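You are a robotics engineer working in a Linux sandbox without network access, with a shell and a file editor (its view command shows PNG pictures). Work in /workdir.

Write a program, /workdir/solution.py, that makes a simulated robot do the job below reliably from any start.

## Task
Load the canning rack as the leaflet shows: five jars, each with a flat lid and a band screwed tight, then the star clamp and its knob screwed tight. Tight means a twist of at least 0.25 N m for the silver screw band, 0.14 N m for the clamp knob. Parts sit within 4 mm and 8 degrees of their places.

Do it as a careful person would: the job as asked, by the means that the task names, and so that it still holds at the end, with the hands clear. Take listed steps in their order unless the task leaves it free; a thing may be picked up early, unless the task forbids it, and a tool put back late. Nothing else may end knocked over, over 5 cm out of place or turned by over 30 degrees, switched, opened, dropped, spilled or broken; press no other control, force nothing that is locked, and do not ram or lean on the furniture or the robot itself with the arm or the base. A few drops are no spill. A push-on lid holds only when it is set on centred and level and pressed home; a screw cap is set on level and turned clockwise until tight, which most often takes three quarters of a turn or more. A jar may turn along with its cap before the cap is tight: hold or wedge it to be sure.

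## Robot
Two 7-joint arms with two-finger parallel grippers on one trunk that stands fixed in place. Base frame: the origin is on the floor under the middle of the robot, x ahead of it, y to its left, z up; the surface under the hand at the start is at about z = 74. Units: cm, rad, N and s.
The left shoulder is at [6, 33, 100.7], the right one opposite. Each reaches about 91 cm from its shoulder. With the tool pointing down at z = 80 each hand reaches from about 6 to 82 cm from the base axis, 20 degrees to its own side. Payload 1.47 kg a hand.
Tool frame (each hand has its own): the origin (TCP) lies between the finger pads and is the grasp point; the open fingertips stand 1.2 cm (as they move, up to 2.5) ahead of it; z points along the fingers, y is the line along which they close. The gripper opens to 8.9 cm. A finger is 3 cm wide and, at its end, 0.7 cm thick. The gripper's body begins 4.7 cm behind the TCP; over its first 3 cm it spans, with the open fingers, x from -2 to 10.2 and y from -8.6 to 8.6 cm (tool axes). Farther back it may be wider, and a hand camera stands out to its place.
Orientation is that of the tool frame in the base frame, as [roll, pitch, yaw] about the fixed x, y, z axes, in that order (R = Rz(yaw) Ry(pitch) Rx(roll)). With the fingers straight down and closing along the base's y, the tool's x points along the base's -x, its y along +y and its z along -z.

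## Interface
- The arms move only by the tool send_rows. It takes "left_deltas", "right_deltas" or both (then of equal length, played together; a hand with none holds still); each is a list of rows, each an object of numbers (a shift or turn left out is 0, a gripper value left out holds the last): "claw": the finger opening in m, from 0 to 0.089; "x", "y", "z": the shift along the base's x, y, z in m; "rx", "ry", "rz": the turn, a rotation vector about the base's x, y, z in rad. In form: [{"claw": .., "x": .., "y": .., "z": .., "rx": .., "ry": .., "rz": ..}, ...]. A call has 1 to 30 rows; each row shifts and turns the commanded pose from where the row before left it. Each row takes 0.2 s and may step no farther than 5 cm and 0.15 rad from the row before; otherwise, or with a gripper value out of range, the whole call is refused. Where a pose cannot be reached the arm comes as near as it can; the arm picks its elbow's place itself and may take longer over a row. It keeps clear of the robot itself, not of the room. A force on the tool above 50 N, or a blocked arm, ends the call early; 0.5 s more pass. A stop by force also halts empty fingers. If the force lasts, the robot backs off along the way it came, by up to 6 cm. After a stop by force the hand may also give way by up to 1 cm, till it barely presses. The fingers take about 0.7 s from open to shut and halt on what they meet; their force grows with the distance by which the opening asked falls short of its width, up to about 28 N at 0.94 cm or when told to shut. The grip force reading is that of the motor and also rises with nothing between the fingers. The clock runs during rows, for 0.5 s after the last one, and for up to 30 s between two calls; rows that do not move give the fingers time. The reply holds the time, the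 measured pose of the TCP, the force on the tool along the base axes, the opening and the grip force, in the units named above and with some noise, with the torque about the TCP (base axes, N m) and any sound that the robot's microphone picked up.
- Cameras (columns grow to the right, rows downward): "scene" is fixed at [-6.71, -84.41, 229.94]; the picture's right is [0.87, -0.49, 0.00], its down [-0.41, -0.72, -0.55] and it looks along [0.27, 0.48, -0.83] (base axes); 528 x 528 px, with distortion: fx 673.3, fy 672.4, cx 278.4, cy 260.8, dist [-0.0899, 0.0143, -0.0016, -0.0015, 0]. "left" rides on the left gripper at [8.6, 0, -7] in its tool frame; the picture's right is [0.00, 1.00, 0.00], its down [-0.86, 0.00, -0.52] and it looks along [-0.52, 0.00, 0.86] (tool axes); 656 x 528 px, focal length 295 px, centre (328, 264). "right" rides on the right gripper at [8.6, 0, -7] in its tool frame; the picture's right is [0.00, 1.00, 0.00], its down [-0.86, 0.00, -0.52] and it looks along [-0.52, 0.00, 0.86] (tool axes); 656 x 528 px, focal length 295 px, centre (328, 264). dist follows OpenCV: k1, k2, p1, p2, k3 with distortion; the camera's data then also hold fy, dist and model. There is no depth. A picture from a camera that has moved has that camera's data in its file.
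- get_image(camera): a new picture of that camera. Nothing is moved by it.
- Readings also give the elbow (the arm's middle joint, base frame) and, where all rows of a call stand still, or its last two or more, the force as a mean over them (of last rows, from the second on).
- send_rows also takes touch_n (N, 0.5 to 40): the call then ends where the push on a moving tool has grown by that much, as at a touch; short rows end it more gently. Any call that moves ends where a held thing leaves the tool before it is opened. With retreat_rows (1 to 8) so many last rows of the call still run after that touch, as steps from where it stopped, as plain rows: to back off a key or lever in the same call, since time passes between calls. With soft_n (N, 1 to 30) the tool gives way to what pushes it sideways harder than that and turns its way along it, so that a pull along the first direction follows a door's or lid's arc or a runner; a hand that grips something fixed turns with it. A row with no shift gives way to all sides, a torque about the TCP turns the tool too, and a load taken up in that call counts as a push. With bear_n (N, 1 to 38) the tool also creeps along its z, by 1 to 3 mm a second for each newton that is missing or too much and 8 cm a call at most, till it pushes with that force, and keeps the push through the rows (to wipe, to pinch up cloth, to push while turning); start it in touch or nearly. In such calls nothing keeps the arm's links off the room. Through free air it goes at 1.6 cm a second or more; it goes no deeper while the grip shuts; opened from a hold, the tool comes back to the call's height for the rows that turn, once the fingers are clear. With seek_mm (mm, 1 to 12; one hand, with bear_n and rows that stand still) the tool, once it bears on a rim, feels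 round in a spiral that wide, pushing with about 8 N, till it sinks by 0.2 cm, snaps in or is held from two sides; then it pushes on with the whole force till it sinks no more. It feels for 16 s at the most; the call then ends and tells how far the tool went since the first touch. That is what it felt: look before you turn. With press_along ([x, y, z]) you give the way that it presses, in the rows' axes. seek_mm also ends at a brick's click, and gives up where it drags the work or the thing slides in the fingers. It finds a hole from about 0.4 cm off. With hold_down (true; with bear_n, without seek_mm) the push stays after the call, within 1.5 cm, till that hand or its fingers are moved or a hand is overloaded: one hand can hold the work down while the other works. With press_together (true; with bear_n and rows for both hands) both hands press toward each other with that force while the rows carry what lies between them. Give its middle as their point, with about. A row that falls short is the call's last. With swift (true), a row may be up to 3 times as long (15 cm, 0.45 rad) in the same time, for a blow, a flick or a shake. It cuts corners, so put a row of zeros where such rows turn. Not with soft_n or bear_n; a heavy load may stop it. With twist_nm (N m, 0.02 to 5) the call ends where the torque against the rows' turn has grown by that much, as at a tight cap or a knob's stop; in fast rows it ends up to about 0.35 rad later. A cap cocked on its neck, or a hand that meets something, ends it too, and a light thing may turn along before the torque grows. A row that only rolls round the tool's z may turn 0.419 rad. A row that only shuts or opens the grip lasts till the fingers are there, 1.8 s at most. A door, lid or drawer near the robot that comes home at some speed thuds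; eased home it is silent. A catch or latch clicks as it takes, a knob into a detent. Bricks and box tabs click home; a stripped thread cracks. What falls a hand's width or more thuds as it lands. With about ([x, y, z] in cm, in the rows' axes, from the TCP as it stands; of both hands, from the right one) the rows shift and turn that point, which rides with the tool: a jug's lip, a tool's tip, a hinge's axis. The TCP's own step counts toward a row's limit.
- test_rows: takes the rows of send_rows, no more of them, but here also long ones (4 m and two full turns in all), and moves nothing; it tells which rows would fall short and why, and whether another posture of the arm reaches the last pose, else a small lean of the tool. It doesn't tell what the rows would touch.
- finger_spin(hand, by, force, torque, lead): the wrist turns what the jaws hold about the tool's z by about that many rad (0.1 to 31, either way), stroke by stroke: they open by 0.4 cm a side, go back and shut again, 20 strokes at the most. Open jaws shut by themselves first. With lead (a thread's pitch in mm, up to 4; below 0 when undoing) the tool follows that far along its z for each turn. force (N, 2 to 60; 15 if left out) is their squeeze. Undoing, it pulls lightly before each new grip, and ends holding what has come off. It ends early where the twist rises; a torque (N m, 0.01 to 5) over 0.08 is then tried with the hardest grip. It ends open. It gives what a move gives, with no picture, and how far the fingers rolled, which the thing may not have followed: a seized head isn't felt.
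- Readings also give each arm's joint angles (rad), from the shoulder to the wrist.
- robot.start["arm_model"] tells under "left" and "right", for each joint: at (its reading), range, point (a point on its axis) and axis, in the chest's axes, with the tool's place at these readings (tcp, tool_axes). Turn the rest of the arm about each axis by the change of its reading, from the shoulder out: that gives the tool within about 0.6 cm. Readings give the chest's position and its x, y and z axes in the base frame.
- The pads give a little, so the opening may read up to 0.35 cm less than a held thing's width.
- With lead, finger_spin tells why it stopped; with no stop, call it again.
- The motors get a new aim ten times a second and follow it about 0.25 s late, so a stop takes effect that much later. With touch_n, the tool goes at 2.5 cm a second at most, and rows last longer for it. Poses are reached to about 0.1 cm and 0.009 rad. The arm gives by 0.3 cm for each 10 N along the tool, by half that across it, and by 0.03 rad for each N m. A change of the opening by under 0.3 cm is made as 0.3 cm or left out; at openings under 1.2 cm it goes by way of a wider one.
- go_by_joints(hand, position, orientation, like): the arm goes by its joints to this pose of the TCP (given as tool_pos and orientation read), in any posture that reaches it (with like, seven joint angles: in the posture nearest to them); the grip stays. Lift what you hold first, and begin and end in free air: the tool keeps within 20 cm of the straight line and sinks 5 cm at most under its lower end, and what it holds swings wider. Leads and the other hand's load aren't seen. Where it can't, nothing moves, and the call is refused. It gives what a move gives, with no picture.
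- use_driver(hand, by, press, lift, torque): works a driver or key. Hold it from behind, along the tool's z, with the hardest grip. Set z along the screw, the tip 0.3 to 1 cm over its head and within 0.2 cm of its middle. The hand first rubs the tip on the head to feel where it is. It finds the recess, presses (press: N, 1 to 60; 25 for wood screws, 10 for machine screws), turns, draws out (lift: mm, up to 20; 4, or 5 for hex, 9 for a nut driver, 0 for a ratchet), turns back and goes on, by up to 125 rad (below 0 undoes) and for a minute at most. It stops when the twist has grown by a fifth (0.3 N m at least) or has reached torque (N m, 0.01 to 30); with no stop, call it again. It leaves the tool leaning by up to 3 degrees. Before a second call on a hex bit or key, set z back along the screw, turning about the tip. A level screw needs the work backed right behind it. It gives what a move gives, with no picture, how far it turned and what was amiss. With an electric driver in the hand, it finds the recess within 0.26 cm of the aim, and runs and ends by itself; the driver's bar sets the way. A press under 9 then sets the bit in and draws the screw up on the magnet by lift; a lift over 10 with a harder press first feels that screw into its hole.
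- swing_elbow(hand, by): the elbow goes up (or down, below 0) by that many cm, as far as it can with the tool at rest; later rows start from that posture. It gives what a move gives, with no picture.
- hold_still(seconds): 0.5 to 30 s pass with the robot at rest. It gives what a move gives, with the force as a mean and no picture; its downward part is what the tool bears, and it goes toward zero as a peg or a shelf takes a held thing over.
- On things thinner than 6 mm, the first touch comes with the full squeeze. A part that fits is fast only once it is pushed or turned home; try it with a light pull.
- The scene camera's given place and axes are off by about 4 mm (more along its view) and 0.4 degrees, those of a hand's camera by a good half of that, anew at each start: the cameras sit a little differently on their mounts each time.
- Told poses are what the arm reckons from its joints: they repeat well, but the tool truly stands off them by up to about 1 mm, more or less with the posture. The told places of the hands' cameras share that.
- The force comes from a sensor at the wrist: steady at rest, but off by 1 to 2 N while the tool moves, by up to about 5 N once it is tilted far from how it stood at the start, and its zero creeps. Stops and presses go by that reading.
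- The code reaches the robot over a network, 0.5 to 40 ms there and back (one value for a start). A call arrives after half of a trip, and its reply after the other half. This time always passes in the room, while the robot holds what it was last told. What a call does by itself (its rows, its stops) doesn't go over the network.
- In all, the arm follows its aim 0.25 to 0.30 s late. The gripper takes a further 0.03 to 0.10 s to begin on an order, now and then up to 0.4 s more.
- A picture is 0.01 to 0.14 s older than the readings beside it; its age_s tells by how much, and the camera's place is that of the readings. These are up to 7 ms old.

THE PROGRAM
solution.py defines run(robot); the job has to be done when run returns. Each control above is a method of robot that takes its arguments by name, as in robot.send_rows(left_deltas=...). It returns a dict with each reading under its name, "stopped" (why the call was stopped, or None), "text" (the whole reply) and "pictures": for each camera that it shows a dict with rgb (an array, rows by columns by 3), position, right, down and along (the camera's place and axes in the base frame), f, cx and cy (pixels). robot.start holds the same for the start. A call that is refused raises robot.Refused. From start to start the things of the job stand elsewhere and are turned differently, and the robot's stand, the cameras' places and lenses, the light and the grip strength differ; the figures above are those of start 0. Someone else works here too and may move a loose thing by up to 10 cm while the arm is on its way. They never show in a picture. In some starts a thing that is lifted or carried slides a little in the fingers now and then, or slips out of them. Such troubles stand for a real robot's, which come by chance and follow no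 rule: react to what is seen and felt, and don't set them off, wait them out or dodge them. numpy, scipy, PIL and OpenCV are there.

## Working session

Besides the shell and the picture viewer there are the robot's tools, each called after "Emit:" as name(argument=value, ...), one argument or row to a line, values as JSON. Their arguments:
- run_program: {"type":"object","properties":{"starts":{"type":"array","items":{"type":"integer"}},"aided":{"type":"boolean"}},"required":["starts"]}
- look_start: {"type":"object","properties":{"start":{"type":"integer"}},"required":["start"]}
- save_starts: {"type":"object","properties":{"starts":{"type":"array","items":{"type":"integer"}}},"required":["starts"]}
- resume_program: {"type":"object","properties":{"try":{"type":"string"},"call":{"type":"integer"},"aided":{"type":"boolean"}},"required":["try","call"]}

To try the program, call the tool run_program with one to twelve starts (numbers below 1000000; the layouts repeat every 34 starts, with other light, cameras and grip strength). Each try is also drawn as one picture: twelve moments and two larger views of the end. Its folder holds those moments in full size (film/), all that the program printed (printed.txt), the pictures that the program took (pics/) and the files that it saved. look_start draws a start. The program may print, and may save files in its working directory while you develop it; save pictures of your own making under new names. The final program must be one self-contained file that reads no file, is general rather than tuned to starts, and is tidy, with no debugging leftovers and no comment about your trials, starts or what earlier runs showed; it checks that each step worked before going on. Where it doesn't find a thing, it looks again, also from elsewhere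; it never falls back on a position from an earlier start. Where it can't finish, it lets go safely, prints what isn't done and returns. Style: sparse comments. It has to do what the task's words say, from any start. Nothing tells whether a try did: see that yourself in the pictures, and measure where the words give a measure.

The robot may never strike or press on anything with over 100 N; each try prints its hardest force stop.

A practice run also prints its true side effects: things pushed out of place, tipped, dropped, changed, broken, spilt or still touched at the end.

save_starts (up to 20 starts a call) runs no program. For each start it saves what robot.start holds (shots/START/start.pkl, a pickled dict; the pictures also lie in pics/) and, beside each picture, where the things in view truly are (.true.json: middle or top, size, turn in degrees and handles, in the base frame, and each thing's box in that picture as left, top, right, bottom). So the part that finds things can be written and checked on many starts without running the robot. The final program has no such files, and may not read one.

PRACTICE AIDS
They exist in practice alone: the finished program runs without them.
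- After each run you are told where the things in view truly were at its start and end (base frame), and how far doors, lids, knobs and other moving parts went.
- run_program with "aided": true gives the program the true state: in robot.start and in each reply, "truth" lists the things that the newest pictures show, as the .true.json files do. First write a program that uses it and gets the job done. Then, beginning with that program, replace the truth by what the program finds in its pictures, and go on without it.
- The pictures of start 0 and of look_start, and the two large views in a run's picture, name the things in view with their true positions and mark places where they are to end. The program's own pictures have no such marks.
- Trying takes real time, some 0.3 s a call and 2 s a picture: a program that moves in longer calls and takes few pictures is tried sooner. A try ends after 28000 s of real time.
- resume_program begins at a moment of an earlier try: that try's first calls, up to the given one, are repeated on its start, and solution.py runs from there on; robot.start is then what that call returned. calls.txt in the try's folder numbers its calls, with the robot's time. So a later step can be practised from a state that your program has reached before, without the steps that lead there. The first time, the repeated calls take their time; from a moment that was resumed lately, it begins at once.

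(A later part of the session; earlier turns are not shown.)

```bash
cd /workdir && wc -l src/*.py && cat src/a_head.py src/b_view.py src/b2_find.py
```

```text
   54 src/a_head.py
  174 src/b2_find.py
  136 src/b_view.py
  164 src/c_arm.py
  326 src/d_bench.py
  420 src/e_job.py
 1274 total
"""Load a canning rack: jars, lids, bands, star clamp and knob, in the leaflet's order.

Lengths are in cm. A pose is (position, yaw, lean), as in frame().
"""
from collections import Counter
from dataclasses import dataclass

import cv2
import numpy as np
from scipy.ndimage import gaussian_filter1d, maximum_filter1d, minimum_filter1d
from scipy.optimize import least_squares
from scipy.sparse import csr_matrix
from scipy.sparse.csgraph import dijkstra
from scipy.spatial.transform import Rotation

TABLE = 74.0
UP = np.array([0.0, 0.0, 1.0])
FIFTH = 2 * np.pi / 5
CAMERA = np.array([8.6, 0.0, -7.0])
CAMERA_AXES = np.array([[0, -0.856, -0.517], [1, 0, 0], [0, -0.517, 0.856]])


class Trouble(Exception):
    """A step did not work out."""


def spin(vector):
    return Rotation.from_rotvec(vector).as_matrix()


def frame(yaw, lean=0.0):
    """Tool axes with the camera towards yaw and the fingers leaning that way."""
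    return spin([0, 0, yaw]) @ spin([0, -lean, 0]) @ np.diag([1.0, -1.0, -1.0])


def wrap(angle, period=2 * np.pi):
    return (angle + period / 2) % period - period / 2


def heading(angle):
    return np.stack([np.cos(angle), np.sin(angle), np.zeros_like(angle)], -1)


def at(point, z):
    return np.array([point[0], point[1], z], float)


def apart(a, b):
    return float(np.hypot(a[0] - b[0], a[1] - b[1]))


def tip_length(gap):
    """How far the fingertips stand ahead of the TCP at this opening."""
    return np.sqrt(5.5 ** 2 - (gap / 2 - 0.9) ** 2) - 3.0


def ring(radius, z=0.0, centre=(0, 0, 0), count=72):
    """An outline: rows of point and outward normal."""
    out = heading(np.linspace(0, 2 * np.pi, count, endpoint=False))
    return np.hstack([np.add(centre, z * UP) + radius * out, out])


def edge(start, end, count):
    normal = np.cross(np.subtract(end, start), UP)
    return np.hstack([np.linspace(start, end, count), np.tile(normal / np.linalg.norm(normal), (count, 1))])


def fivefold(*outlines):
    one = np.vstack(outlines).reshape(-1, 3)
    return np.vstack([(one @ spin(k * FIFTH * UP).T).reshape(-1, 6) for k in range(5)])


class View:
    """A hand camera's picture, with the hand itself masked out."""

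    def __init__(self, picture, mount, gap):
        self.picture = picture
        self.rgb = cv2.GaussianBlur(picture["rgb"].astype(np.float32), (0, 0), 0.7) + 6
        self.free = np.ones(self.rgb.shape[:2], np.float32)
        self.layers = {}
        self.remount(np.zeros(6))
        tool = self.axes @ CAMERA_AXES.T
        tip = tip_length(gap)
        for side in (-1, 1):
            finger = [(x, side * (gap / 2 + y), tip - back) for x in (-1.5, 1.5)
                      for y, back in ((-0.2, 0), (0.8, 0), (1.7, 4.3), (1.9, 6.5), (-0.2, 6.5))]
            corners = self.project(self.eye + (finger - CAMERA) @ tool.T)
            cv2.fillConvexPoly(self.free, cv2.convexHull(corners.astype(np.int32)), 0)
        self.free[int(picture["cy"] + 0.68 * picture["f"]):] = 0
        self.remount(mount)

    def remount(self, mount):
        told = np.column_stack([self.picture[k] for k in ("right", "down", "along")])
        self.eye = self.picture["position"] + told @ mount[:3]
        self.axes = told @ spin(mount[3:])

    def project(self, points):
        local = (points - self.eye) @ self.axes
        depth = np.maximum(local[..., 2:], 1e-3)
        return local[..., :2] / depth * self.picture["f"] + [self.picture["cx"], self.picture["cy"]]

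    def layer(self, name):
        """A named edge feature, or a tint: a weighted sum of the colours' logarithms."""
        if name not in self.layers:
            r, _, b = np.moveaxis(self.rgb, 2, 0)
            if name == "shade":
                self.layers[name] = -np.sqrt(b)
            elif name == "blueness":
                self.layers[name] = (b - r) / np.sqrt(b + r)
            elif name == "colour":
                self.layers[name] = np.sqrt(self.rgb)
            else:
                self.layers[name] = np.log(self.rgb) @ np.float32(name)
        return self.layers[name]

    def sample(self, name, points):
        """Values of a layer at a table of points, and which of them are in sight."""
        pixels = self.project(points).astype(np.float32)
        values, seen = (cv2.remap(image, pixels, None, cv2.INTER_LINEAR) for image in (self.layer(name), self.free))
        return values, seen > 0.99


@dataclass
class Fit:
    pos: np.ndarray
    yaw: float
    support: float
    growth: float
    edges: np.ndarray


def fit(view, layer, outline, pos, yaw=0.0, reach=0.6, swing=0.0):
    """Slide (and turn by up to swing) a level outline onto the picture's edges."""
    pos, pitch = np.array(pos, float), 0.02
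    for _ in range(2):
        arms, normals = (outline.reshape(-1, 2, 3) @ spin(yaw * UP).T).swapaxes(0, 1)
        slopes = np.column_stack([normals[:, :2], np.cross(arms, normals)[:, 2]])
        span = int((1.5 * reach + swing * abs(slopes[:, 2]).max() + 0.3) / pitch)
        offsets = np.arange(-span, span + 1) * pitch
        values, seen = view.sample(layer, (pos + arms)[:, None] + offsets[:, None] * normals[:, None])
        pixel = np.linalg.norm(pos - view.eye) / view.picture["f"]
        rise = gaussian_filter1d(values, 0.7 * pixel / pitch, axis=1, order=1) * pixel / pitch
        strength = np.linalg.norm(rise, axis=2) if rise.ndim == 3 else np.maximum(-rise, 0)
        strength *= minimum_filter1d(seen, int(5 * pixel / pitch) + 1, axis=1)

        steps = np.arange(-reach, reach + 1e-6, min(0.07, reach / 3))
        turns = np.linspace(-swing, swing, 2 * int(np.ceil(swing / 0.012)) + 1)
        tries = np.stack(np.meshgrid(steps, steps, turns), -1).reshape(-1, 3)
        rays = np.arange(len(outline))
        votes = np.sqrt(strength)[rays, np.rint(tries @ slopes.T / pitch).astype(int) + span]
        change = tries[votes.sum(1).argmax()]

        window = int(2.2 * pixel / pitch)
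        near = np.rint(slopes @ change / pitch).astype(int)[:, None] + span + np.arange(-window, window + 1)
        near = np.clip(near, 1, 2 * span - 1)
        best = strength[rays[:, None], near].argmax(1)
        before, peak, after = (strength[rays, near[rays, best] + k] for k in (-1, 0, 1))
        found = offsets[near[rays, best]] + pitch * (after - before) / np.maximum(4 * peak - 2 * (before + after), 1e-6)
        good = (best > 0) & (best < 2 * window) & (peak > 0.12) & (peak >= np.maximum(before, after))
        if good.sum() < 12:
            return Fit(pos, yaw, 0.0, 0.0, np.zeros((0, 2)))
        # A common offset of all edges is allowed for, as blur and glare widen things.
        terms = np.column_stack([slopes * [1, 1, swing > 0], np.ones(len(rays))])
        change = np.append(change, 0.0)
        for _ in range(6):
            weights = good * np.minimum(peak, 1) / (1 + ((found - terms @ change) / (0.6 * pixel)) ** 2)
            weighted = terms.T * weights
            change = np.linalg.solve(weighted @ terms + np.diag([0.01, 0.01, 0.01, 1]), weighted @ found)
        good &= abs(found - terms @ change) < pixel
        edges = view.project(pos + arms + found[:, None] * normals)[good]
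        pos, yaw = pos + [*change[:2], 0], yaw + change[2]
        reach, swing = 0.09, min(swing, 0.012)
    return Fit(pos, yaw, good.mean(), change[3], edges)


def fit_mount(views, edges, centre, radius):
    """The camera's offset on its mount, from several views of one level circle."""
    def errors(guess):
        out = [guess[:3] / 0.25, guess[3:6] / 0.005, [guess[8] / 0.05]]
        for view, pixels in zip(views, edges):
            view.remount(guess[:6])
            lens = view.picture
            slopes = (pixels - [lens["cx"], lens["cy"]]) / lens["f"]
            rays = np.column_stack([slopes, np.ones(len(slopes))]) @ view.axes.T
            hits = view.eye + rays * (centre[2] - view.eye[2]) / rays[:, 2:]
            out.append((np.linalg.norm(hits[:, :2] - guess[6:8], axis=1) - radius - guess[8]) / 0.1)
        return np.concatenate(out)

    result = least_squares(errors, [0] * 6 + [*centre[:2], 0], x_scale=[1] * 3 + [0.03] * 3 + [1] * 3)
    return result.x[:6], 0.1 * np.sqrt(np.mean(result.fun[7:] ** 2))


@dataclass(eq=False)
class Kind:
    """A part's shape, look and grip; heights count from its underside."""
    name: str
    radius: float
    height: float
    tint: object  # the layer in which it stands out
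    patch: tuple  # height, inner and outer radius of the tinted patch, radius clear of it
    layer: str  # the layer in which its outline is fitted
    outline: np.ndarray
    wall: float = 0.0  # how much lower the outline runs on the side that faces the camera
    rests: tuple = (TABLE,)  # heights at which it may be found
    seat: float = TABLE  # height at which it meets the rack
    width: float = 0.0
    tips: float = 0.0  # height of the fingertips in the grip
    max_lean: float = 0.45
    pitch: float = 0.0
    turns: float = 0.0  # angle from the thread's start to its stop


@dataclass(eq=False)
class Part:
    kind: Kind
    pos: np.ndarray
    yaw: float = 0.0
    tried: tuple = ()  # yaws of the hand at which it could not be taken

    @property
    def disc(self):
        return (*self.pos[:2], self.kind.radius, self.pos[2] + self.kind.height)

    def failures(self, yaw):
        return sum(abs(wrap(yaw - old, np.pi)) < 0.7 for old in self.tried)


ARM_SIDES = edge((2.2, -0.69, 0.3), (6.4, -0.69, 0.3), 10), edge((6.4, 0.69, 0.3), (2.2, 0.69, 0.3), 10)
HOLE = ring(3.06, 2.65)
RACK = Kind("rack", 11.0, 3.1, (-1, 0, 1), (3.1, 0, 10.5, 12.0), "colour", ring(11.0, 3.1, count=150))
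JAR = Kind("jar", 2.9, 7.2, (1, -1, 0), (6.3, 0, 1.8, 3.2), "shade", ring(2.33, 6.45),
           seat=74.7, width=5.8, tips=3.1)
LID = Kind("lid", 2.4, 0.5, (0, 1, -1), (0.5, 0, 2.1, 2.7), "colour", ring(2.41, 0.45),
           rests=(75.8, TABLE), seat=81.6, width=4.8, tips=-0.8, max_lean=0.3)
BAND = Kind("band", 2.8, 1.5, (0, 0, 1), (1.5, 2.05, 2.6, 3.1), "shade", ring(1.99, 1.5),
            seat=81.1, width=5.5, tips=0.3, max_lean=0.2, pitch=0.38, turns=6.4)
STAR = Kind("star", 7.0, 1.6, (-1, 0, 1), (1.0, 0.8, 1.8, 7.5), "blueness", fivefold(*ARM_SIDES),
            rests=(76.2, TABLE), seat=82.25, width=3.3, tips=0.55)
KNOB = Kind("knob", 1.7, 2.6, "blueness", (1.2, 0, 1.5, 2.2), "blueness", ring(1.65, 1.8),
            wall=1.0, seat=84.75, width=3.36, tips=0.4, pitch=0.15, turns=38.0)
CELL = 0.25


def floor_grid(centre, half, cell=CELL):
    steps = np.arange(-half, half + cell, cell)
    return centre + np.stack(np.meshgrid(steps, steps, [0], indexing="ij"), -1)[:, :, 0]


def steepness(view, points):
    away = view.eye - points
    return away[..., 2] / np.linalg.norm(away, axis=-1)


def ring_mean(image, seen, inner, outer):
    count = int(outer / CELL)
    radii = np.hypot(*np.mgrid[-count:count + 1, -count:count + 1]) * CELL
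    kernel = ((radii >= inner) & (radii <= outer)).astype(np.float32)
    total, share = (cv2.filter2D(np.float32(a), -1, kernel / kernel.sum(), borderType=cv2.BORDER_CONSTANT)
                    for a in (image * seen, seen))
    return np.where(share > 0.5, total / np.maximum(share, 0.1), np.nan)


def contrast_plan(views, kind, grid):
    """How strongly the kind's tinted patch stands out at each place of the grid."""
    _, inner, outer, beyond = kind.patch
    total, weight = 0.0, 1e-3
    for view in views:
        image, seen = view.sample(kind.tint, grid)
        around = ring_mean(image, seen, beyond, beyond + 0.7)
        if kind is BAND:
            around = np.maximum(around, ring_mean(image, seen, 0, 1.5))
        contrast = ring_mean(image, seen, inner, outer) - around
        trust = np.isfinite(contrast) * np.maximum(steepness(view, grid) - 0.4, 0) ** 2
        total, weight = total + trust * np.fmax(contrast, 0) ** 2, weight + trust
    return np.sqrt(total / weight)


def peak(score, grid):
    return grid[np.unravel_index(score.argmax(), score.shape)]


def star_yaw(view, pos):
    angles = np.linspace(0, 2 * np.pi, 180, endpoint=False)
    values, seen = view.sample(STAR.tint, pos + np.arange(3, 6, 0.5)[:, None, None] * heading(angles))
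    return np.angle(np.sum(seen * (values > 0.5) * np.exp(5j * angles))) / 5


def measure(view, part, reach=0.6):
    """Fit the part's outline near its place."""
    kind, outline = part.kind, part.kind.outline.copy()
    outline[:, 2] -= kind.wall * (np.sum((view.eye - part.pos - outline[:, :3]) * outline[:, 3:], axis=1) > 0)
    found = fit(view, kind.layer, outline, part.pos, part.yaw, reach, 0.06 * (kind is STAR))
    if reach != 0.9: print("  measure", kind.name, found.pos.round(2), (found.pos - part.pos)[:2].round(2), "yaw %.3f sup %.2f scale %.3f" % (found.yaw, found.support, found.growth))  # dev
    return found


def recognise(view, part):
    """The place of a part on the rack, if the picture shows it there."""
    def tint(weights, radius, height):
        return np.median(view.sample(weights, part.pos + ring(radius, height)[None, :, :3])[0])

    if part.kind is KNOB:  # dark and grey where the star's blue hub was
        dark = tint((0, 0, 1), 1.15, 0.0) < np.log(np.median(view.rgb[..., 2])) + 0.5
        return part.pos if dark and tint(STAR.tint, 1.15, 0.0) < 0.4 else None
    if part.kind is LID:  # it may lie well off the jar's middle
        grid = floor_grid(part.pos + LID.height * UP, 6)
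        score = contrast_plan([view], LID, grid) * (np.linalg.norm(grid - part.pos, axis=2) < 2.4)
        part = Part(LID, at(peak(score, grid), part.pos[2]))
    found = measure(view, part)
    if part.kind in (JAR, LID):
        seen = found.support > 0.35 and tint(part.kind.tint, 1.4, part.kind.patch[0]) > 0.7
    else:
        seen = found.support > 0.7
    return found.pos if seen else None


def search(views, kind, centre, half, count, taken=()):
    """Up to count parts of a kind at the centre's height: tinted patches with the right outline."""
    grid = floor_grid(centre + kind.patch[0] * UP, half + kind.patch[3])
    score = contrast_plan(views, kind, grid)

    def clear(pos, radius):
        score[np.linalg.norm(grid[..., :2] - pos[:2], axis=2) < radius] = 0

    for disc in taken:
        clear(disc, disc[2] + 0.5)
    found = []
    for _ in range(20 + 4 * count):
        if score.max() < 0.25 or len(found) == count:
            break
        part = Part(kind, at(peak(score, grid), centre[2]))
        top = score.max()  # dev
        clear(part.pos, 1.5 if kind.radius < 5 else 5)
        rim = part.pos + kind.outline[None, :, :3]
        for view in sorted(views, key=lambda v: -v.sample("shade", rim)[1].mean() * steepness(v, part.pos))[:3]:
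            part.yaw = star_yaw(view, part.pos) if kind is STAR else 0.0
            shape = measure(view, part, 0.9)
            STAT.append((kind.name, part.pos[:2].round(1), round(top, 2), round(shape.support, 2), round(shape.growth, 2)))  # dev
            new = all(apart(shape.pos, disc) > disc[2] for disc in taken)
            if new and shape.support > (0.45 if kind is RACK else 0.8):
                found.append(Part(kind, shape.pos, shape.yaw))
                taken = [*taken, found[-1].disc]
                clear(shape.pos, 1.8 * kind.radius)
                break
    return found


STAT = []  # dev
def find_leaflet(views, rack):
    """Points along the foot of the leaflet, the large pale patch behind the rack."""
    grid = floor_grid(at(rack.pos, TABLE), 50)
    distance = np.linalg.norm(grid - rack.pos, axis=2)
    total, weight = 0.0, 1e-3
    for view in views:
        image, seen = view.sample(RACK.tint, grid)
        trust = seen * np.maximum(steepness(view, grid) - 0.5, 0) ** 2
        total, weight = total + trust * image, weight + trust
    plan = total / weight
    pale = plan > np.median(plan[distance < 10]) - 0.35
    pale &= (weight > 0.01) & (distance > 12.5) & (grid[..., 0] > rack.pos[0] + 5)
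    pale = cv2.morphologyEx(np.uint8(pale), cv2.MORPH_OPEN, np.ones((5, 5)))
    count, labels, stats, _ = cv2.connectedComponentsWithStats(pale)
    paper = np.isin(labels, [k for k in range(1, count) if stats[k, cv2.CC_STAT_AREA] * CELL ** 2 > 100])
    return np.array([grid[paper[:, k].argmax(), k] for k in range(0, len(grid), 4) if paper[:, k].any()]).reshape(-1, 3)
```

```bash
cd /workdir && cat src/c_arm.py src/d_bench.py
```

```text
UPPER_ARM, FOREARM = 29.8, 35.1
JOINT_STIFFNESS = np.array([1500, 1500, 1000, 1000, 1000, 800, 800.0])
EASY_POSTURE = [-0.55, -0.6, 0.0, 2.5, 0.0, 1.1, 0.0]
MAX_DRIFT = 1.1


def grip_pose(kind, pos, yaw, lean):
    """Tool pose that holds a part at pos; a leaning hand takes it near the fingertips' low corner."""
    axes = frame(yaw, lean)
    shift = min(0.7, 2 * lean)
    floor = pos[2] + 0.42 if kind is STAR else max(pos[2] - 0.85, TABLE + (0.0 if kind is LID else 0.1))
    tips = at(pos, max(pos[2] + kind.tips, floor + (1.5 - shift) * np.sin(lean)))
    return tips + axes @ [shift, 0, -tip_length(kind.width)], yaw, lean


def view_pose(target, height, yaw, lean, slant=0.17):
    """Tool pose at that height from which the camera looks down on the target."""
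    axes = frame(yaw, lean)
    slant = max(slant, min(lean, 0.26))
    ray, camera = axes @ [-np.sin(slant), 0, np.cos(slant)], axes @ CAMERA
    return target + ray * (height + camera[2] - target[2]) / ray[2] - camera, yaw, lean


def lifted(pose, by):
    return (pose[0] + by * UP, *pose[1:])


def level(pose, height):
    return (at(pose[0], height), *pose[1:])


def hand_points(pose, gap):
    """Points on the outside of the fingers, the gripper's body and the camera."""
    tip = tip_length(gap)
    profile = (0, 0), (0.75, 0), (1.05, 1.7), (1.3, 3.3), (2.3, 4.6), (4.15, 5.9), (4.15, 9)
    points = [(x, side * (gap / 2 + out), tip - back)
              for x in (-1.5, 0, 1.5) for side in (-1, 1) for out, back in profile]
    points += [(x, y, -4.7) for x in (-2, 0, 2, 4, 6, 8, 10.2) for y in (-4.7, -2.3, 0, 2.3, 4.7)]
    points += [(x, y, -8) for x in (-5.7, 11) for y in (-4, 0, 4)]
    return pose[0] + np.array(points) @ frame(*pose[1:]).T


class Arm:
    def __init__(self, robot, side, readings):
        self.robot, self.side, self.readings = robot, side, readings
        self.model = robot.start["arm_model"][side]
        self.shoulder = np.add(robot.start["chest position"], self.model["point"][0])
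        self.mount = np.zeros(6)
        self.calibrated = False
        self.held = None
        self.offset, self.twist = np.zeros(3), 0.0  # how the held part lies in the hand

    def read(self, name):
        return np.array(self.readings[f"{self.side}_{name}"], float)

    pos = property(lambda self: self.read("tool_pos"))
    force = property(lambda self: self.read("contact_force"))
    torque = property(lambda self: self.read("wrist_torque"))
    gap = property(lambda self: float(self.read("finger_gap")))
    axes = property(lambda self: Rotation.from_euler("xyz", self.read("orientation")).as_matrix())
    lean = property(lambda self: np.arcsin(self.axes[2, 0]))
    pose = property(lambda self: (self.pos, self.yaw, self.lean))
    drift = property(lambda self: abs(self.read("joint angles")[[2, 4]]).max())  # roll of upper arm or forearm

    @property
    def yaw(self):
        """The tool's yaw, unwrapped by the wrist's roll."""
        roll = self.read("joint angles")[6] * np.sign(self.model["axis"][6][2])
        guess = self.bearing(self.pos) + np.clip(roll, -1.0, 1.0)
        return guess + wrap(np.arctan2(self.axes[1, 0], self.axes[0, 0]) - guess)

    def bearing(self, point):
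        return np.arctan2(point[1] - self.shoulder[1], point[0] - self.shoulder[0])

    def reaches(self, pose, stretch=0.0):
        """Whether the pose is within reach with the wrist still bent; a straight wrist may flip over."""
        z = frame(*pose[1:])[:, 2]
        line = pose[0] - 24.7 * z - self.shoulder
        out = line - z * (line @ z)
        wrist = line - 7.6 * out / np.linalg.norm(out)
        span = np.linalg.norm(wrist)
        if not 20.0 < span < 64.0 + stretch:
            return False
        dip = np.arccos((span ** 2 + FOREARM ** 2 - UPPER_ARM ** 2) / (2 * FOREARM * span)) - np.arcsin(wrist[2] / span)
        return dip + pose[2] * np.cos(pose[1] - self.bearing(pose[0])) < 1.25

    def send(self, rows, **options):
        """Play rows; returns why the arm stopped early, or None."""
        for i in range(0, len(rows), 30):
            reply = self.robot.send_rows(**{self.side + "_deltas": rows[i:i + 30]}, **options)
            self.readings.update(reply)
            if reply["stopped"]:
                return reply["stopped"]
        return None

    @staticmethod
    def row(shift=(0, 0, 0), turn=(0, 0, 0)):
        values = [*(np.array(shift) / 100), *turn]
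        return dict(zip(("x", "y", "z", "rx", "ry", "rz"), map(float, values)))

    def path(self, poses, step=4.5, start=None):
        """Rows from the present pose through poses of (position, yaw, lean)."""
        rows, axes = [], frame(*start[1:]) if start else self.axes
        last = np.hstack(start or self.pose)
        for pose in poses:
            change = np.hstack(pose) - last
            count = int(max(np.linalg.norm(change[:3]) / step, np.linalg.norm(change[3:]) / 0.13)) + 1
            for k in range(1, count + 1):
                turned = frame(*(last + change * k / count)[3:])
                rows.append(self.row(change[:3] / count, Rotation.from_matrix(turned @ axes.T).as_rotvec()))
                axes = turned
            last = last + change
        return rows

    def move(self, *poses, step=4.5):
        """Go through poses in free air."""
        stopped = self.send(self.path(poses, step) + [{}])
        if not stopped and np.linalg.norm(self.pos - poses[-1][0]) > 0.2:
            stopped = self.send(self.path(poses[-1:], step) + [{}])
        if stopped or np.linalg.norm(self.pos - poses[-1][0]) > 0.5:
            raise Trouble(f"the {self.side} arm did not arrive ({stopped})")

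    def unwind(self):
        """Bring a drifted elbow or wrist back before a joint runs out of travel."""
        here = {"position": self.pos.tolist(), "orientation": self.read("orientation").tolist()}
        try:
            self.readings.update(self.robot.go_by_joints(hand=self.side, like=EASY_POSTURE, **here))
        except self.robot.Refused as refusal:
            print("The posture stays as it is:", refusal)

    def feel(self, pose, touch, step=0.5):
        """Go to a pose, or as far as a touch; tells whether there was one."""
        return bool(self.send(self.path([pose], step), touch_n=touch))

    def jaws(self, gap):
        self.send([{"claw": float(np.clip(gap, 0, 8.9)) / 100}])

    def grips(self, kind):
        return abs(self.gap - kind.width) < 0.35 and self.read("finger_force") > 5

    def look(self):
        return View(self.robot.get_image(camera=self.side)["pictures"][self.side], self.mount, self.gap)

    def compliance(self):
        """Shift of the aim (cm) per newton of force on the tool."""
        turn, shift, points, axes = np.eye(3), np.zeros(3), [], []
        joints = zip(self.model["point"], self.model["axis"], self.read("joint angles") - self.model["at"])
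        for point, axis, angle in joints:
            points.append(turn @ point + shift)
            axes.append(turn @ axis)
            about = spin(axes[-1] * angle)
            turn, shift = about @ turn, about @ (shift - points[-1]) + points[-1]
        levers = np.cross(axes, turn @ self.model["tcp"] + shift - np.array(points))
        return (levers.T / JOINT_STIFFNESS) @ levers / 100 + self.axes @ np.diag([0.015, 0.015, 0.03]) @ self.axes.T

    def load(self, force, rounds=3):
        """Shift the aim until the force on the tool reads as given."""
        for _ in range(rounds):
            missing = force - self.force
            if abs(missing).max() < 1.0:
                break
            self.send([self.row(-self.compliance() @ missing / 2)] * 2 + [{}])


CLEAR = 87.5  # height above everything on the table
MIDDLE = np.array([58.0, 12.0, TABLE])
PARKS = {"left": (35.0, 52.0, 103.0), "right": (35.0, -50.0, 103.0)}
SURVEYS = (
    {"left": ((37, 52), (63, 52), (63, 16), (37, 14)), "right": ((37, -26), (63, -26))},
    {"left": ((49, 66), (68, 36), (48, 33)), "right": ((49, -4), (66, -8), (50, -43))},
)
COUNTS = ((STAR, 1), (BAND, 5), (LID, 5), (JAR, 5), (KNOB, 1))
POST = 5  # stations 0 to 4 are the holes
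LEANS = np.arange(0, 0.76, 0.05)


def cruise(lean):
    """TCP height at which the hand passes over everything."""
    return grip_pose(BAND, CLEAR * UP, 0.0, lean)[0][2]


def cheapest_way(cost, start, goal):
    """Cells of the cheapest way through a table of costs."""
    cells = np.arange(cost.size).reshape(cost.shape)
    sources = cells[1:-1, 1:-1].ravel()
    steps = [(a, b) for a in (-1, 0, 1) for b in (-1, 0, 1) if a or b]
    targets = np.concatenate([sources + a * cost.shape[1] + b for a, b in steps])
    lengths = np.repeat(np.hypot(*np.transpose(steps)), len(sources))
    graph = csr_matrix((lengths * cost.flat[targets], (np.tile(sources, len(steps)), targets)), (cost.size, cost.size))
    _, before = dijkstra(graph, indices=start, return_predecessors=True)
    way = [goal]
    while before[way[-1]] >= 0:
        way.append(before[way[-1]])
    return way[::-1]


class Bench:
    """What stands where, and how the arms get about to see it."""

    def __init__(self, robot):
        self.robot = robot
        readings = dict(robot.start)
        self.arms = [Arm(robot, side, readings) for side in ("left", "right")]
        self.rack = None
        self.rack_known = False
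        self.leaflet = None
        self.table = None
        self.stands = []
        self.loose = []
        self.seen = Counter()  # the most parts of each kind that were ever listed
        self.unseen = 0.0  # height of the tallest part that has not been found
        self.stacks = [[] for _ in range(POST + 1)]

    # Room and reach

    def station(self, index, kind=RACK, turn=0.0):
        """Where a part of this kind meets the rack."""
        return at(self.rack.pos + 7.5 * (index != POST) * heading(self.rack.yaw + turn + index * FIFTH), kind.seat)

    def obstacles(self, around=None):
        """Discs (x, y, radius, top) over the rack and all parts but those right at around."""
        placed = [Part(kind, self.station(index, kind)) for index, stack in enumerate(self.stacks) for kind in stack]
        discs = [part.disc for part in self.loose + placed] + [(*self.rack.pos[:2], 0.8, 85.2)]
        return [disc for disc in discs if around is None or apart(disc, around) > 1.5] + [self.rack.disc]

    def clearance(self, points, discs):
        """Least room between the points and the discs or the leaflet."""
        discs = np.array(discs)
        beside = np.linalg.norm(points[:, None, :2] - discs[:, :2], axis=2) - discs[:, 2]
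        away = points[:, None] - self.leaflet - (points[:, None, 2:] - TABLE) * [0.55, 0, 1]
        before = np.maximum(abs(away[..., 1]) - 1, -away[..., 0]) - 0.5
        return min(np.maximum(beside, points[:, 2:] - discs[:, 3]).min(), before.min(initial=np.inf))

    def yaws(self, arm, kind, pos, lean, stretch=0.0):
        """Yaws at which the arm can take or leave a part at pos, best first."""
        rated, top, discs = [], cruise(lean), self.obstacles(pos)
        for turn in np.arange(-2.0, 2.01, 0.1):
            yaw = arm.bearing(pos) + turn
            pose = grip_pose(kind, pos, yaw, lean)
            if all(arm.reaches(stop, stretch) for stop in (pose, level(pose, top), view_pose(pos, top, yaw, lean))):
                room = self.clearance(hand_points(pose, kind.width + 1.4), discs)
                if room > 0.3 - stretch:
                    rated.append((min(room, 1.5) - 0.4 * abs(turn), yaw))
        return [yaw for _, yaw in sorted(rated, reverse=True)]

    def best_yaw(self, arm, kind, pos, lean, cost=lambda yaw: 0):
        yaws = self.yaws(arm, kind, pos, lean) or self.yaws(arm, kind, pos, lean, 0.3)
        if not yaws:
            raise Trouble(f"there is no room for the hand with the {kind.name}")
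        return min(yaws, key=cost)

    def plan(self, part, goal):
        """The arm and the least lean that take the part straight to the goal."""
        for lean in LEANS[LEANS < part.kind.max_lean + 0.01]:
            for arm in self.arms:
                if self.yaws(arm, part.kind, part.pos, lean) and self.yaws(arm, part.kind, goal, lean):
                    return arm, lean
        return None

    def free_spots(self, part):
        """Places on the table where a part can be set down, roomy and near ones first."""
        discs, spots = self.obstacles(part.pos) + self.stands, []
        for x in np.arange(30.0, 86, 2):
            for y in np.arange(-44.0, 66, 2):
                room = min(apart((x, y), disc) - disc[2] for disc in discs) - part.kind.radius
                if room > 1.5 and cv2.pointPolygonTest(self.table, (x, y), False) >= 0:
                    spots.append((min(room, 5) - 0.1 * apart((x, y), part.pos), x, y))
        return [np.array([x, y, TABLE]) for _, x, y in sorted(spots, reverse=True)]

    def route(self, arm, start, goal, radius):
        """Spots on the table from start to goal, keeping off other things and the rack's holes where it can."""
        grid = floor_grid(MIDDLE, 64, 1.0)
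        discs = np.array(self.obstacles() + self.stands + [(x, y, 4.0, CLEAR) for x, y, _ in self.leaflet[::3]])
        over = np.linalg.norm(grid[:, :, None, :2] - discs[:, :2], axis=3) < discs[:, 2] + radius + 2.0
        cost = 1 + (over * (discs[:, 3] - TABLE)).max(2) ** 2 / 2.5
        cost += 4 * np.maximum(self.table[..., 0].min() - grid[..., 0], 0)
        cost += sum(12 * (np.linalg.norm(grid - self.station(index), axis=2) < 4) for index in range(POST))
        spans = np.linalg.norm((grid - arm.shoulder)[..., :2], axis=2)
        given = apart(start, arm.shoulder), apart(goal, arm.shoulder)
        cost += 8 * abs(spans - np.clip(spans, min(*given, 22 + 90 * arm.lean), max(*given, 67)))
        cells = grid.reshape(-1, 3)
        ends = [np.linalg.norm(cells - end, axis=1).argmin() for end in (start, goal)]
        between = gaussian_filter1d(cells[cheapest_way(cost, *ends)], 2.0, axis=0, mode="nearest")[2:-2]
        return np.vstack([at(start, TABLE), between, at(goal, TABLE)])

    def carry(self, arm, goal, yaw, lean):
        """Bring the held part over the goal no higher than needed, so that it cannot fall far."""
        kind, start = arm.held.kind, arm.pos + arm.axes @ arm.offset
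        spots = self.route(arm, start, goal, kind.radius)
        slid = np.vstack([ring(share * kind.radius, -0.8, count=24)[:, :3] for share in (0.3, 0.65, 1)])
        discs, poses, rises = self.obstacles() + self.stands, [], []
        for spot, facing in zip(spots, np.linspace(arm.yaw, yaw, len(spots))):
            poses.append((spot - frame(facing, lean) @ arm.offset, facing, lean))
            hand = hand_points(poses[-1], kind.width)
            rise = self.unseen + 1.2 + max(TABLE - hand[:, 2].min(), 0)
            while rise < 14 and self.clearance(np.vstack([hand, spot + slid]) + rise * UP, discs) < 0.8:
                rise += 0.2
            rises.append(rise)
        rises[0] = max(rises[0], start[2] - TABLE)
        poses = list(map(lifted, poses, maximum_filter1d(rises, 5)))
        arm.move(poses[0], step=1.0)
        if len(poses) > 14:
            arm.move(*poses[-13:0:-2][::-1], step=3.0)
        if arm.send(arm.path(poses[-12:]), touch_n=5) or apart(arm.pos, poses[-1][0]) > 0.6:
            raise Trouble(f"the {kind.name} did not get through to its place")

    def travel(self, arm, pose):
        """Rise, cross over and come down to a pose, with the other arm out of the way."""
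        for other in self.arms:
            if other is not arm:
                self.park(other)
        self.cross(arm, pose)

    @staticmethod
    def cross(arm, pose):
        top = cruise(max(arm.lean, pose[2]))
        arm.move(level(arm.pose, max(top, arm.pos[2])), level(pose, max(top, pose[0][2])), pose)

    def park(self, arm):
        home = np.array(PARKS[arm.side])
        if np.linalg.norm(arm.pos - home) > 1:
            self.cross(arm, (home, arm.bearing(home), 0.0))
            if arm.drift > 0.3:
                arm.unwind()

    def look_from(self, arm, pose):
        for _ in range(2):
            if arm.drift > MAX_DRIFT:
                self.park(arm)
            self.travel(arm, pose)
            if arm.drift <= MAX_DRIFT:
                break
        return arm.look()

    def views(self, arm, target, height, yaw, lean, slant=0.17):
        """Pictures of the target from above, from a new place each time."""
        for facing, rise in ((yaw, 0), (arm.bearing(target) + 0.4, 4), (arm.bearing(target) - 0.4, 9)):
            for tilt in lean + LEANS[:8]:
                pose = view_pose(target, height + rise, facing, tilt, slant)
                if arm.reaches(pose):
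                    yield self.look_from(arm, pose)
                    break

    # Finding things

    def stock(self):
        return sum(map(Counter, self.stacks), Counter(part.kind for part in self.loose))

    def lost(self, kind):
        return self.stock()[kind] < self.seen[kind]

    def taken(self, but=None):
        """Discs in which no further part is looked for: known things and the leaflet's drawings."""
        known = [part.disc for part in self.loose + [self.rack] if part is not but]
        return known + [(x + 8, y, 8) for x, y, _ in self.leaflet]

    def survey(self):
        """Look the table over and list the rack and all parts that are not on it yet."""
        self.robot.tag = "survey"  # dev
        views = []
        for stops in SURVEYS:
            for arm in self.arms:
                for x, y in stops[arm.side]:
                    views.append(self.look_from(arm, (np.array([x, y, 104.0]), 0.0, 0.1 + x / 190)))
            if not self.rack_known:
                self.rack = next(iter(search(views, RACK, MIDDLE, 45, 1)), self.rack)
            if self.rack is None:
                continue
            if self.leaflet is None:
                self.leaflet = find_leaflet(views, self.rack)
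            self.loose, missing = [], []
            for kind, count in COUNTS:
                count -= sum(stack.count(kind) for stack in self.stacks)
                for rest in kind.rests:
                    found = search(views, kind, at(MIDDLE, rest), 58, count, self.taken()) if count else []
                    self.loose += found
                    count -= len(found)
                missing += [kind] * count
            print("  loose", [(p.kind.name, *p.pos.round(1).tolist()) for p in self.loose])  # dev
            self.seen |= self.stock()
            self.unseen = max((kind.rests[0] + kind.height - TABLE for kind in missing), default=0.0)
            if not missing:
                return
        if self.rack is None:
            raise Trouble("the rack was not found")
        print("Not in sight:", ", ".join(kind.name for kind in missing))

    def calibrate(self, arm):
        """Work out how the camera sits on the hand, from views of a band."""
        self.robot.tag = "cal"  # dev
        bands = [part for part in self.loose if part.kind is BAND]
        for band in sorted(bands, key=lambda part: abs(apart(part.pos, arm.shoulder) - 48)):
            views, edges, top = [], [], band.pos + BAND.height * UP
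            for height, turn, slant in ((90, -1.5, 0.17), (99, -1.5, 0.17), (90, -1.3, 0.6),
                                        (90, 1.3, 0.6), (99, 1.5, 0.17), (90, 1.5, 0.17)):
                pose = view_pose(top, height, arm.bearing(top) + turn, 0.0, slant)
                if arm.reaches(pose) and self.clearance(hand_points(pose, 8.9), self.obstacles()) > 1:
                    view = self.look_from(arm, pose)
                    found = measure(view, band, 0.9)
                    if found.support > 0.7:
                        views.append(view)
                        edges.append(found.edges)
            if len(views) >= 5:
                mount, error = fit_mount(views, edges, top, 1.99)
                print("mount", arm.side, mount.round(4), error)  # dev
                if error < 0.05:
                    arm.mount, arm.calibrated = mount, True
                    return
        raise Trouble(f"the {arm.side} camera could not be calibrated")

    def rack_yaw(self, view):
        """The rack's turn, from its empty holes and the tops of what stands in the others."""
        tops = {index: stack[-1] for index, stack in enumerate(self.stacks[:POST]) if stack}
        rings = []
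        for index in range(POST):
            outline, seat = (tops[index].outline, tops[index].seat) if index in tops else (HOLE, TABLE)
            rings.append(outline[::2] + [*at(7.5 * heading(index * FIFTH), seat - TABLE), 0, 0, 0])
        turns = self.rack.yaw + np.arange(-17, 18) * FIFTH / 7
        best = max((fit(view, "colour", np.vstack(rings), self.rack.pos, turn, 0.1, 0.1) for turn in turns),
                   key=lambda found: found.support)
        print("  holes", (best.pos - self.rack.pos).round(2), "yaw %.3f sup %.2f" % (best.yaw, best.support))  # dev
        if best.support < 0.35:
            return None

        def matches(yaw):
            parts = [Part(kind, self.station(index, kind, yaw - self.rack.yaw)) for index, kind in tops.items()]
            return sum(recognise(view, part) is not None for part in parts)

        nearest = self.rack.yaw + wrap(best.yaw - self.rack.yaw, FIFTH)
        return max((nearest + fifths * FIFTH for fifths in (0, 1, -1, 2, -2)), key=matches)

    def find_rack(self, arm, lean=0.0):
        """Measure the rack from above, following it if it has been moved."""
        self.robot.tag = "rack"  # dev
        for _ in range(3):
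            target = self.rack.pos + RACK.height * UP
            for view in self.views(arm, target, 94.0, arm.bearing(target), lean, 0.26):
                rim = measure(view, self.rack, 1.0)
                if rim.support > 0.4:
                    self.rack_known &= apart(rim.pos, self.rack.pos) < 0.2
                    self.rack.pos = rim.pos
                    yaw = self.rack.yaw if self.rack_known else self.rack_yaw(view)
                    if yaw is not None:
                        self.rack.yaw, self.rack_known = yaw, True
                        return
                    continue
                found = search([view], RACK, self.rack.pos, 13, 1)
                if found:
                    self.rack.pos, self.rack_known = found[0].pos, False
                    break
            else:
                break
        raise Trouble("the rack could not be measured")

    def inspect(self, arm, part, yaw, lean):
        """Measure a loose part from above, following it if it has been moved; tells whether it lies level."""
        kind, rough = part.kind, []
        self.robot.tag = "inspect " + kind.name  # dev
        target = part.pos + kind.height * UP
        for view in self.views(arm, target, cruise(lean), yaw, lean, 0.3 if kind is STAR else 0.17):
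            rests = {*kind.rests, part.pos[2]}
            rays = [(rest - part.pos[2]) / (view.eye[2] - target[2]) * (view.eye - target) for rest in rests]
            fits = [measure(view, Part(kind, part.pos + ray, part.yaw), 1.0) for ray in rays]
            found = max(fits, key=lambda f: f.support - abs(f.growth))
            if found.support > 0.75:
                part.pos, part.yaw = found.pos, found.yaw
                return True
            rough += [found] * int(found.support > 0.4)
            for rest in kind.rests:
                for moved in search([view], kind, at(part.pos, rest), 13, 1, self.taken(part)):
                    if apart(moved.pos, part.pos) > 1.0:
                        part.pos, part.yaw = moved.pos, moved.yaw
                        raise Trouble(f"the {kind.name} has been moved")
        if len(rough) < 2:
            self.loose.remove(part)
            raise Trouble(f"the {kind.name} is gone from its place")
        part.pos = np.median([found.pos for found in rough], axis=0)
        return False

    def behold(self, arm, kind, pos, facing, lean):
        """Where a part is seen that should lie on the rack at pos; None if it is not there."""
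        self.robot.tag = "confirm " + kind.name  # dev
        height = cruise(lean) + (4 if kind in (STAR, KNOB) else 0.5)
        for view in self.views(arm, pos + kind.height * UP, height, facing, lean, 0.3 if kind is STAR else 0.17):
            found = recognise(view, Part(kind, pos, self.rack.yaw))
            if found is not None:
                return found
        return None
```

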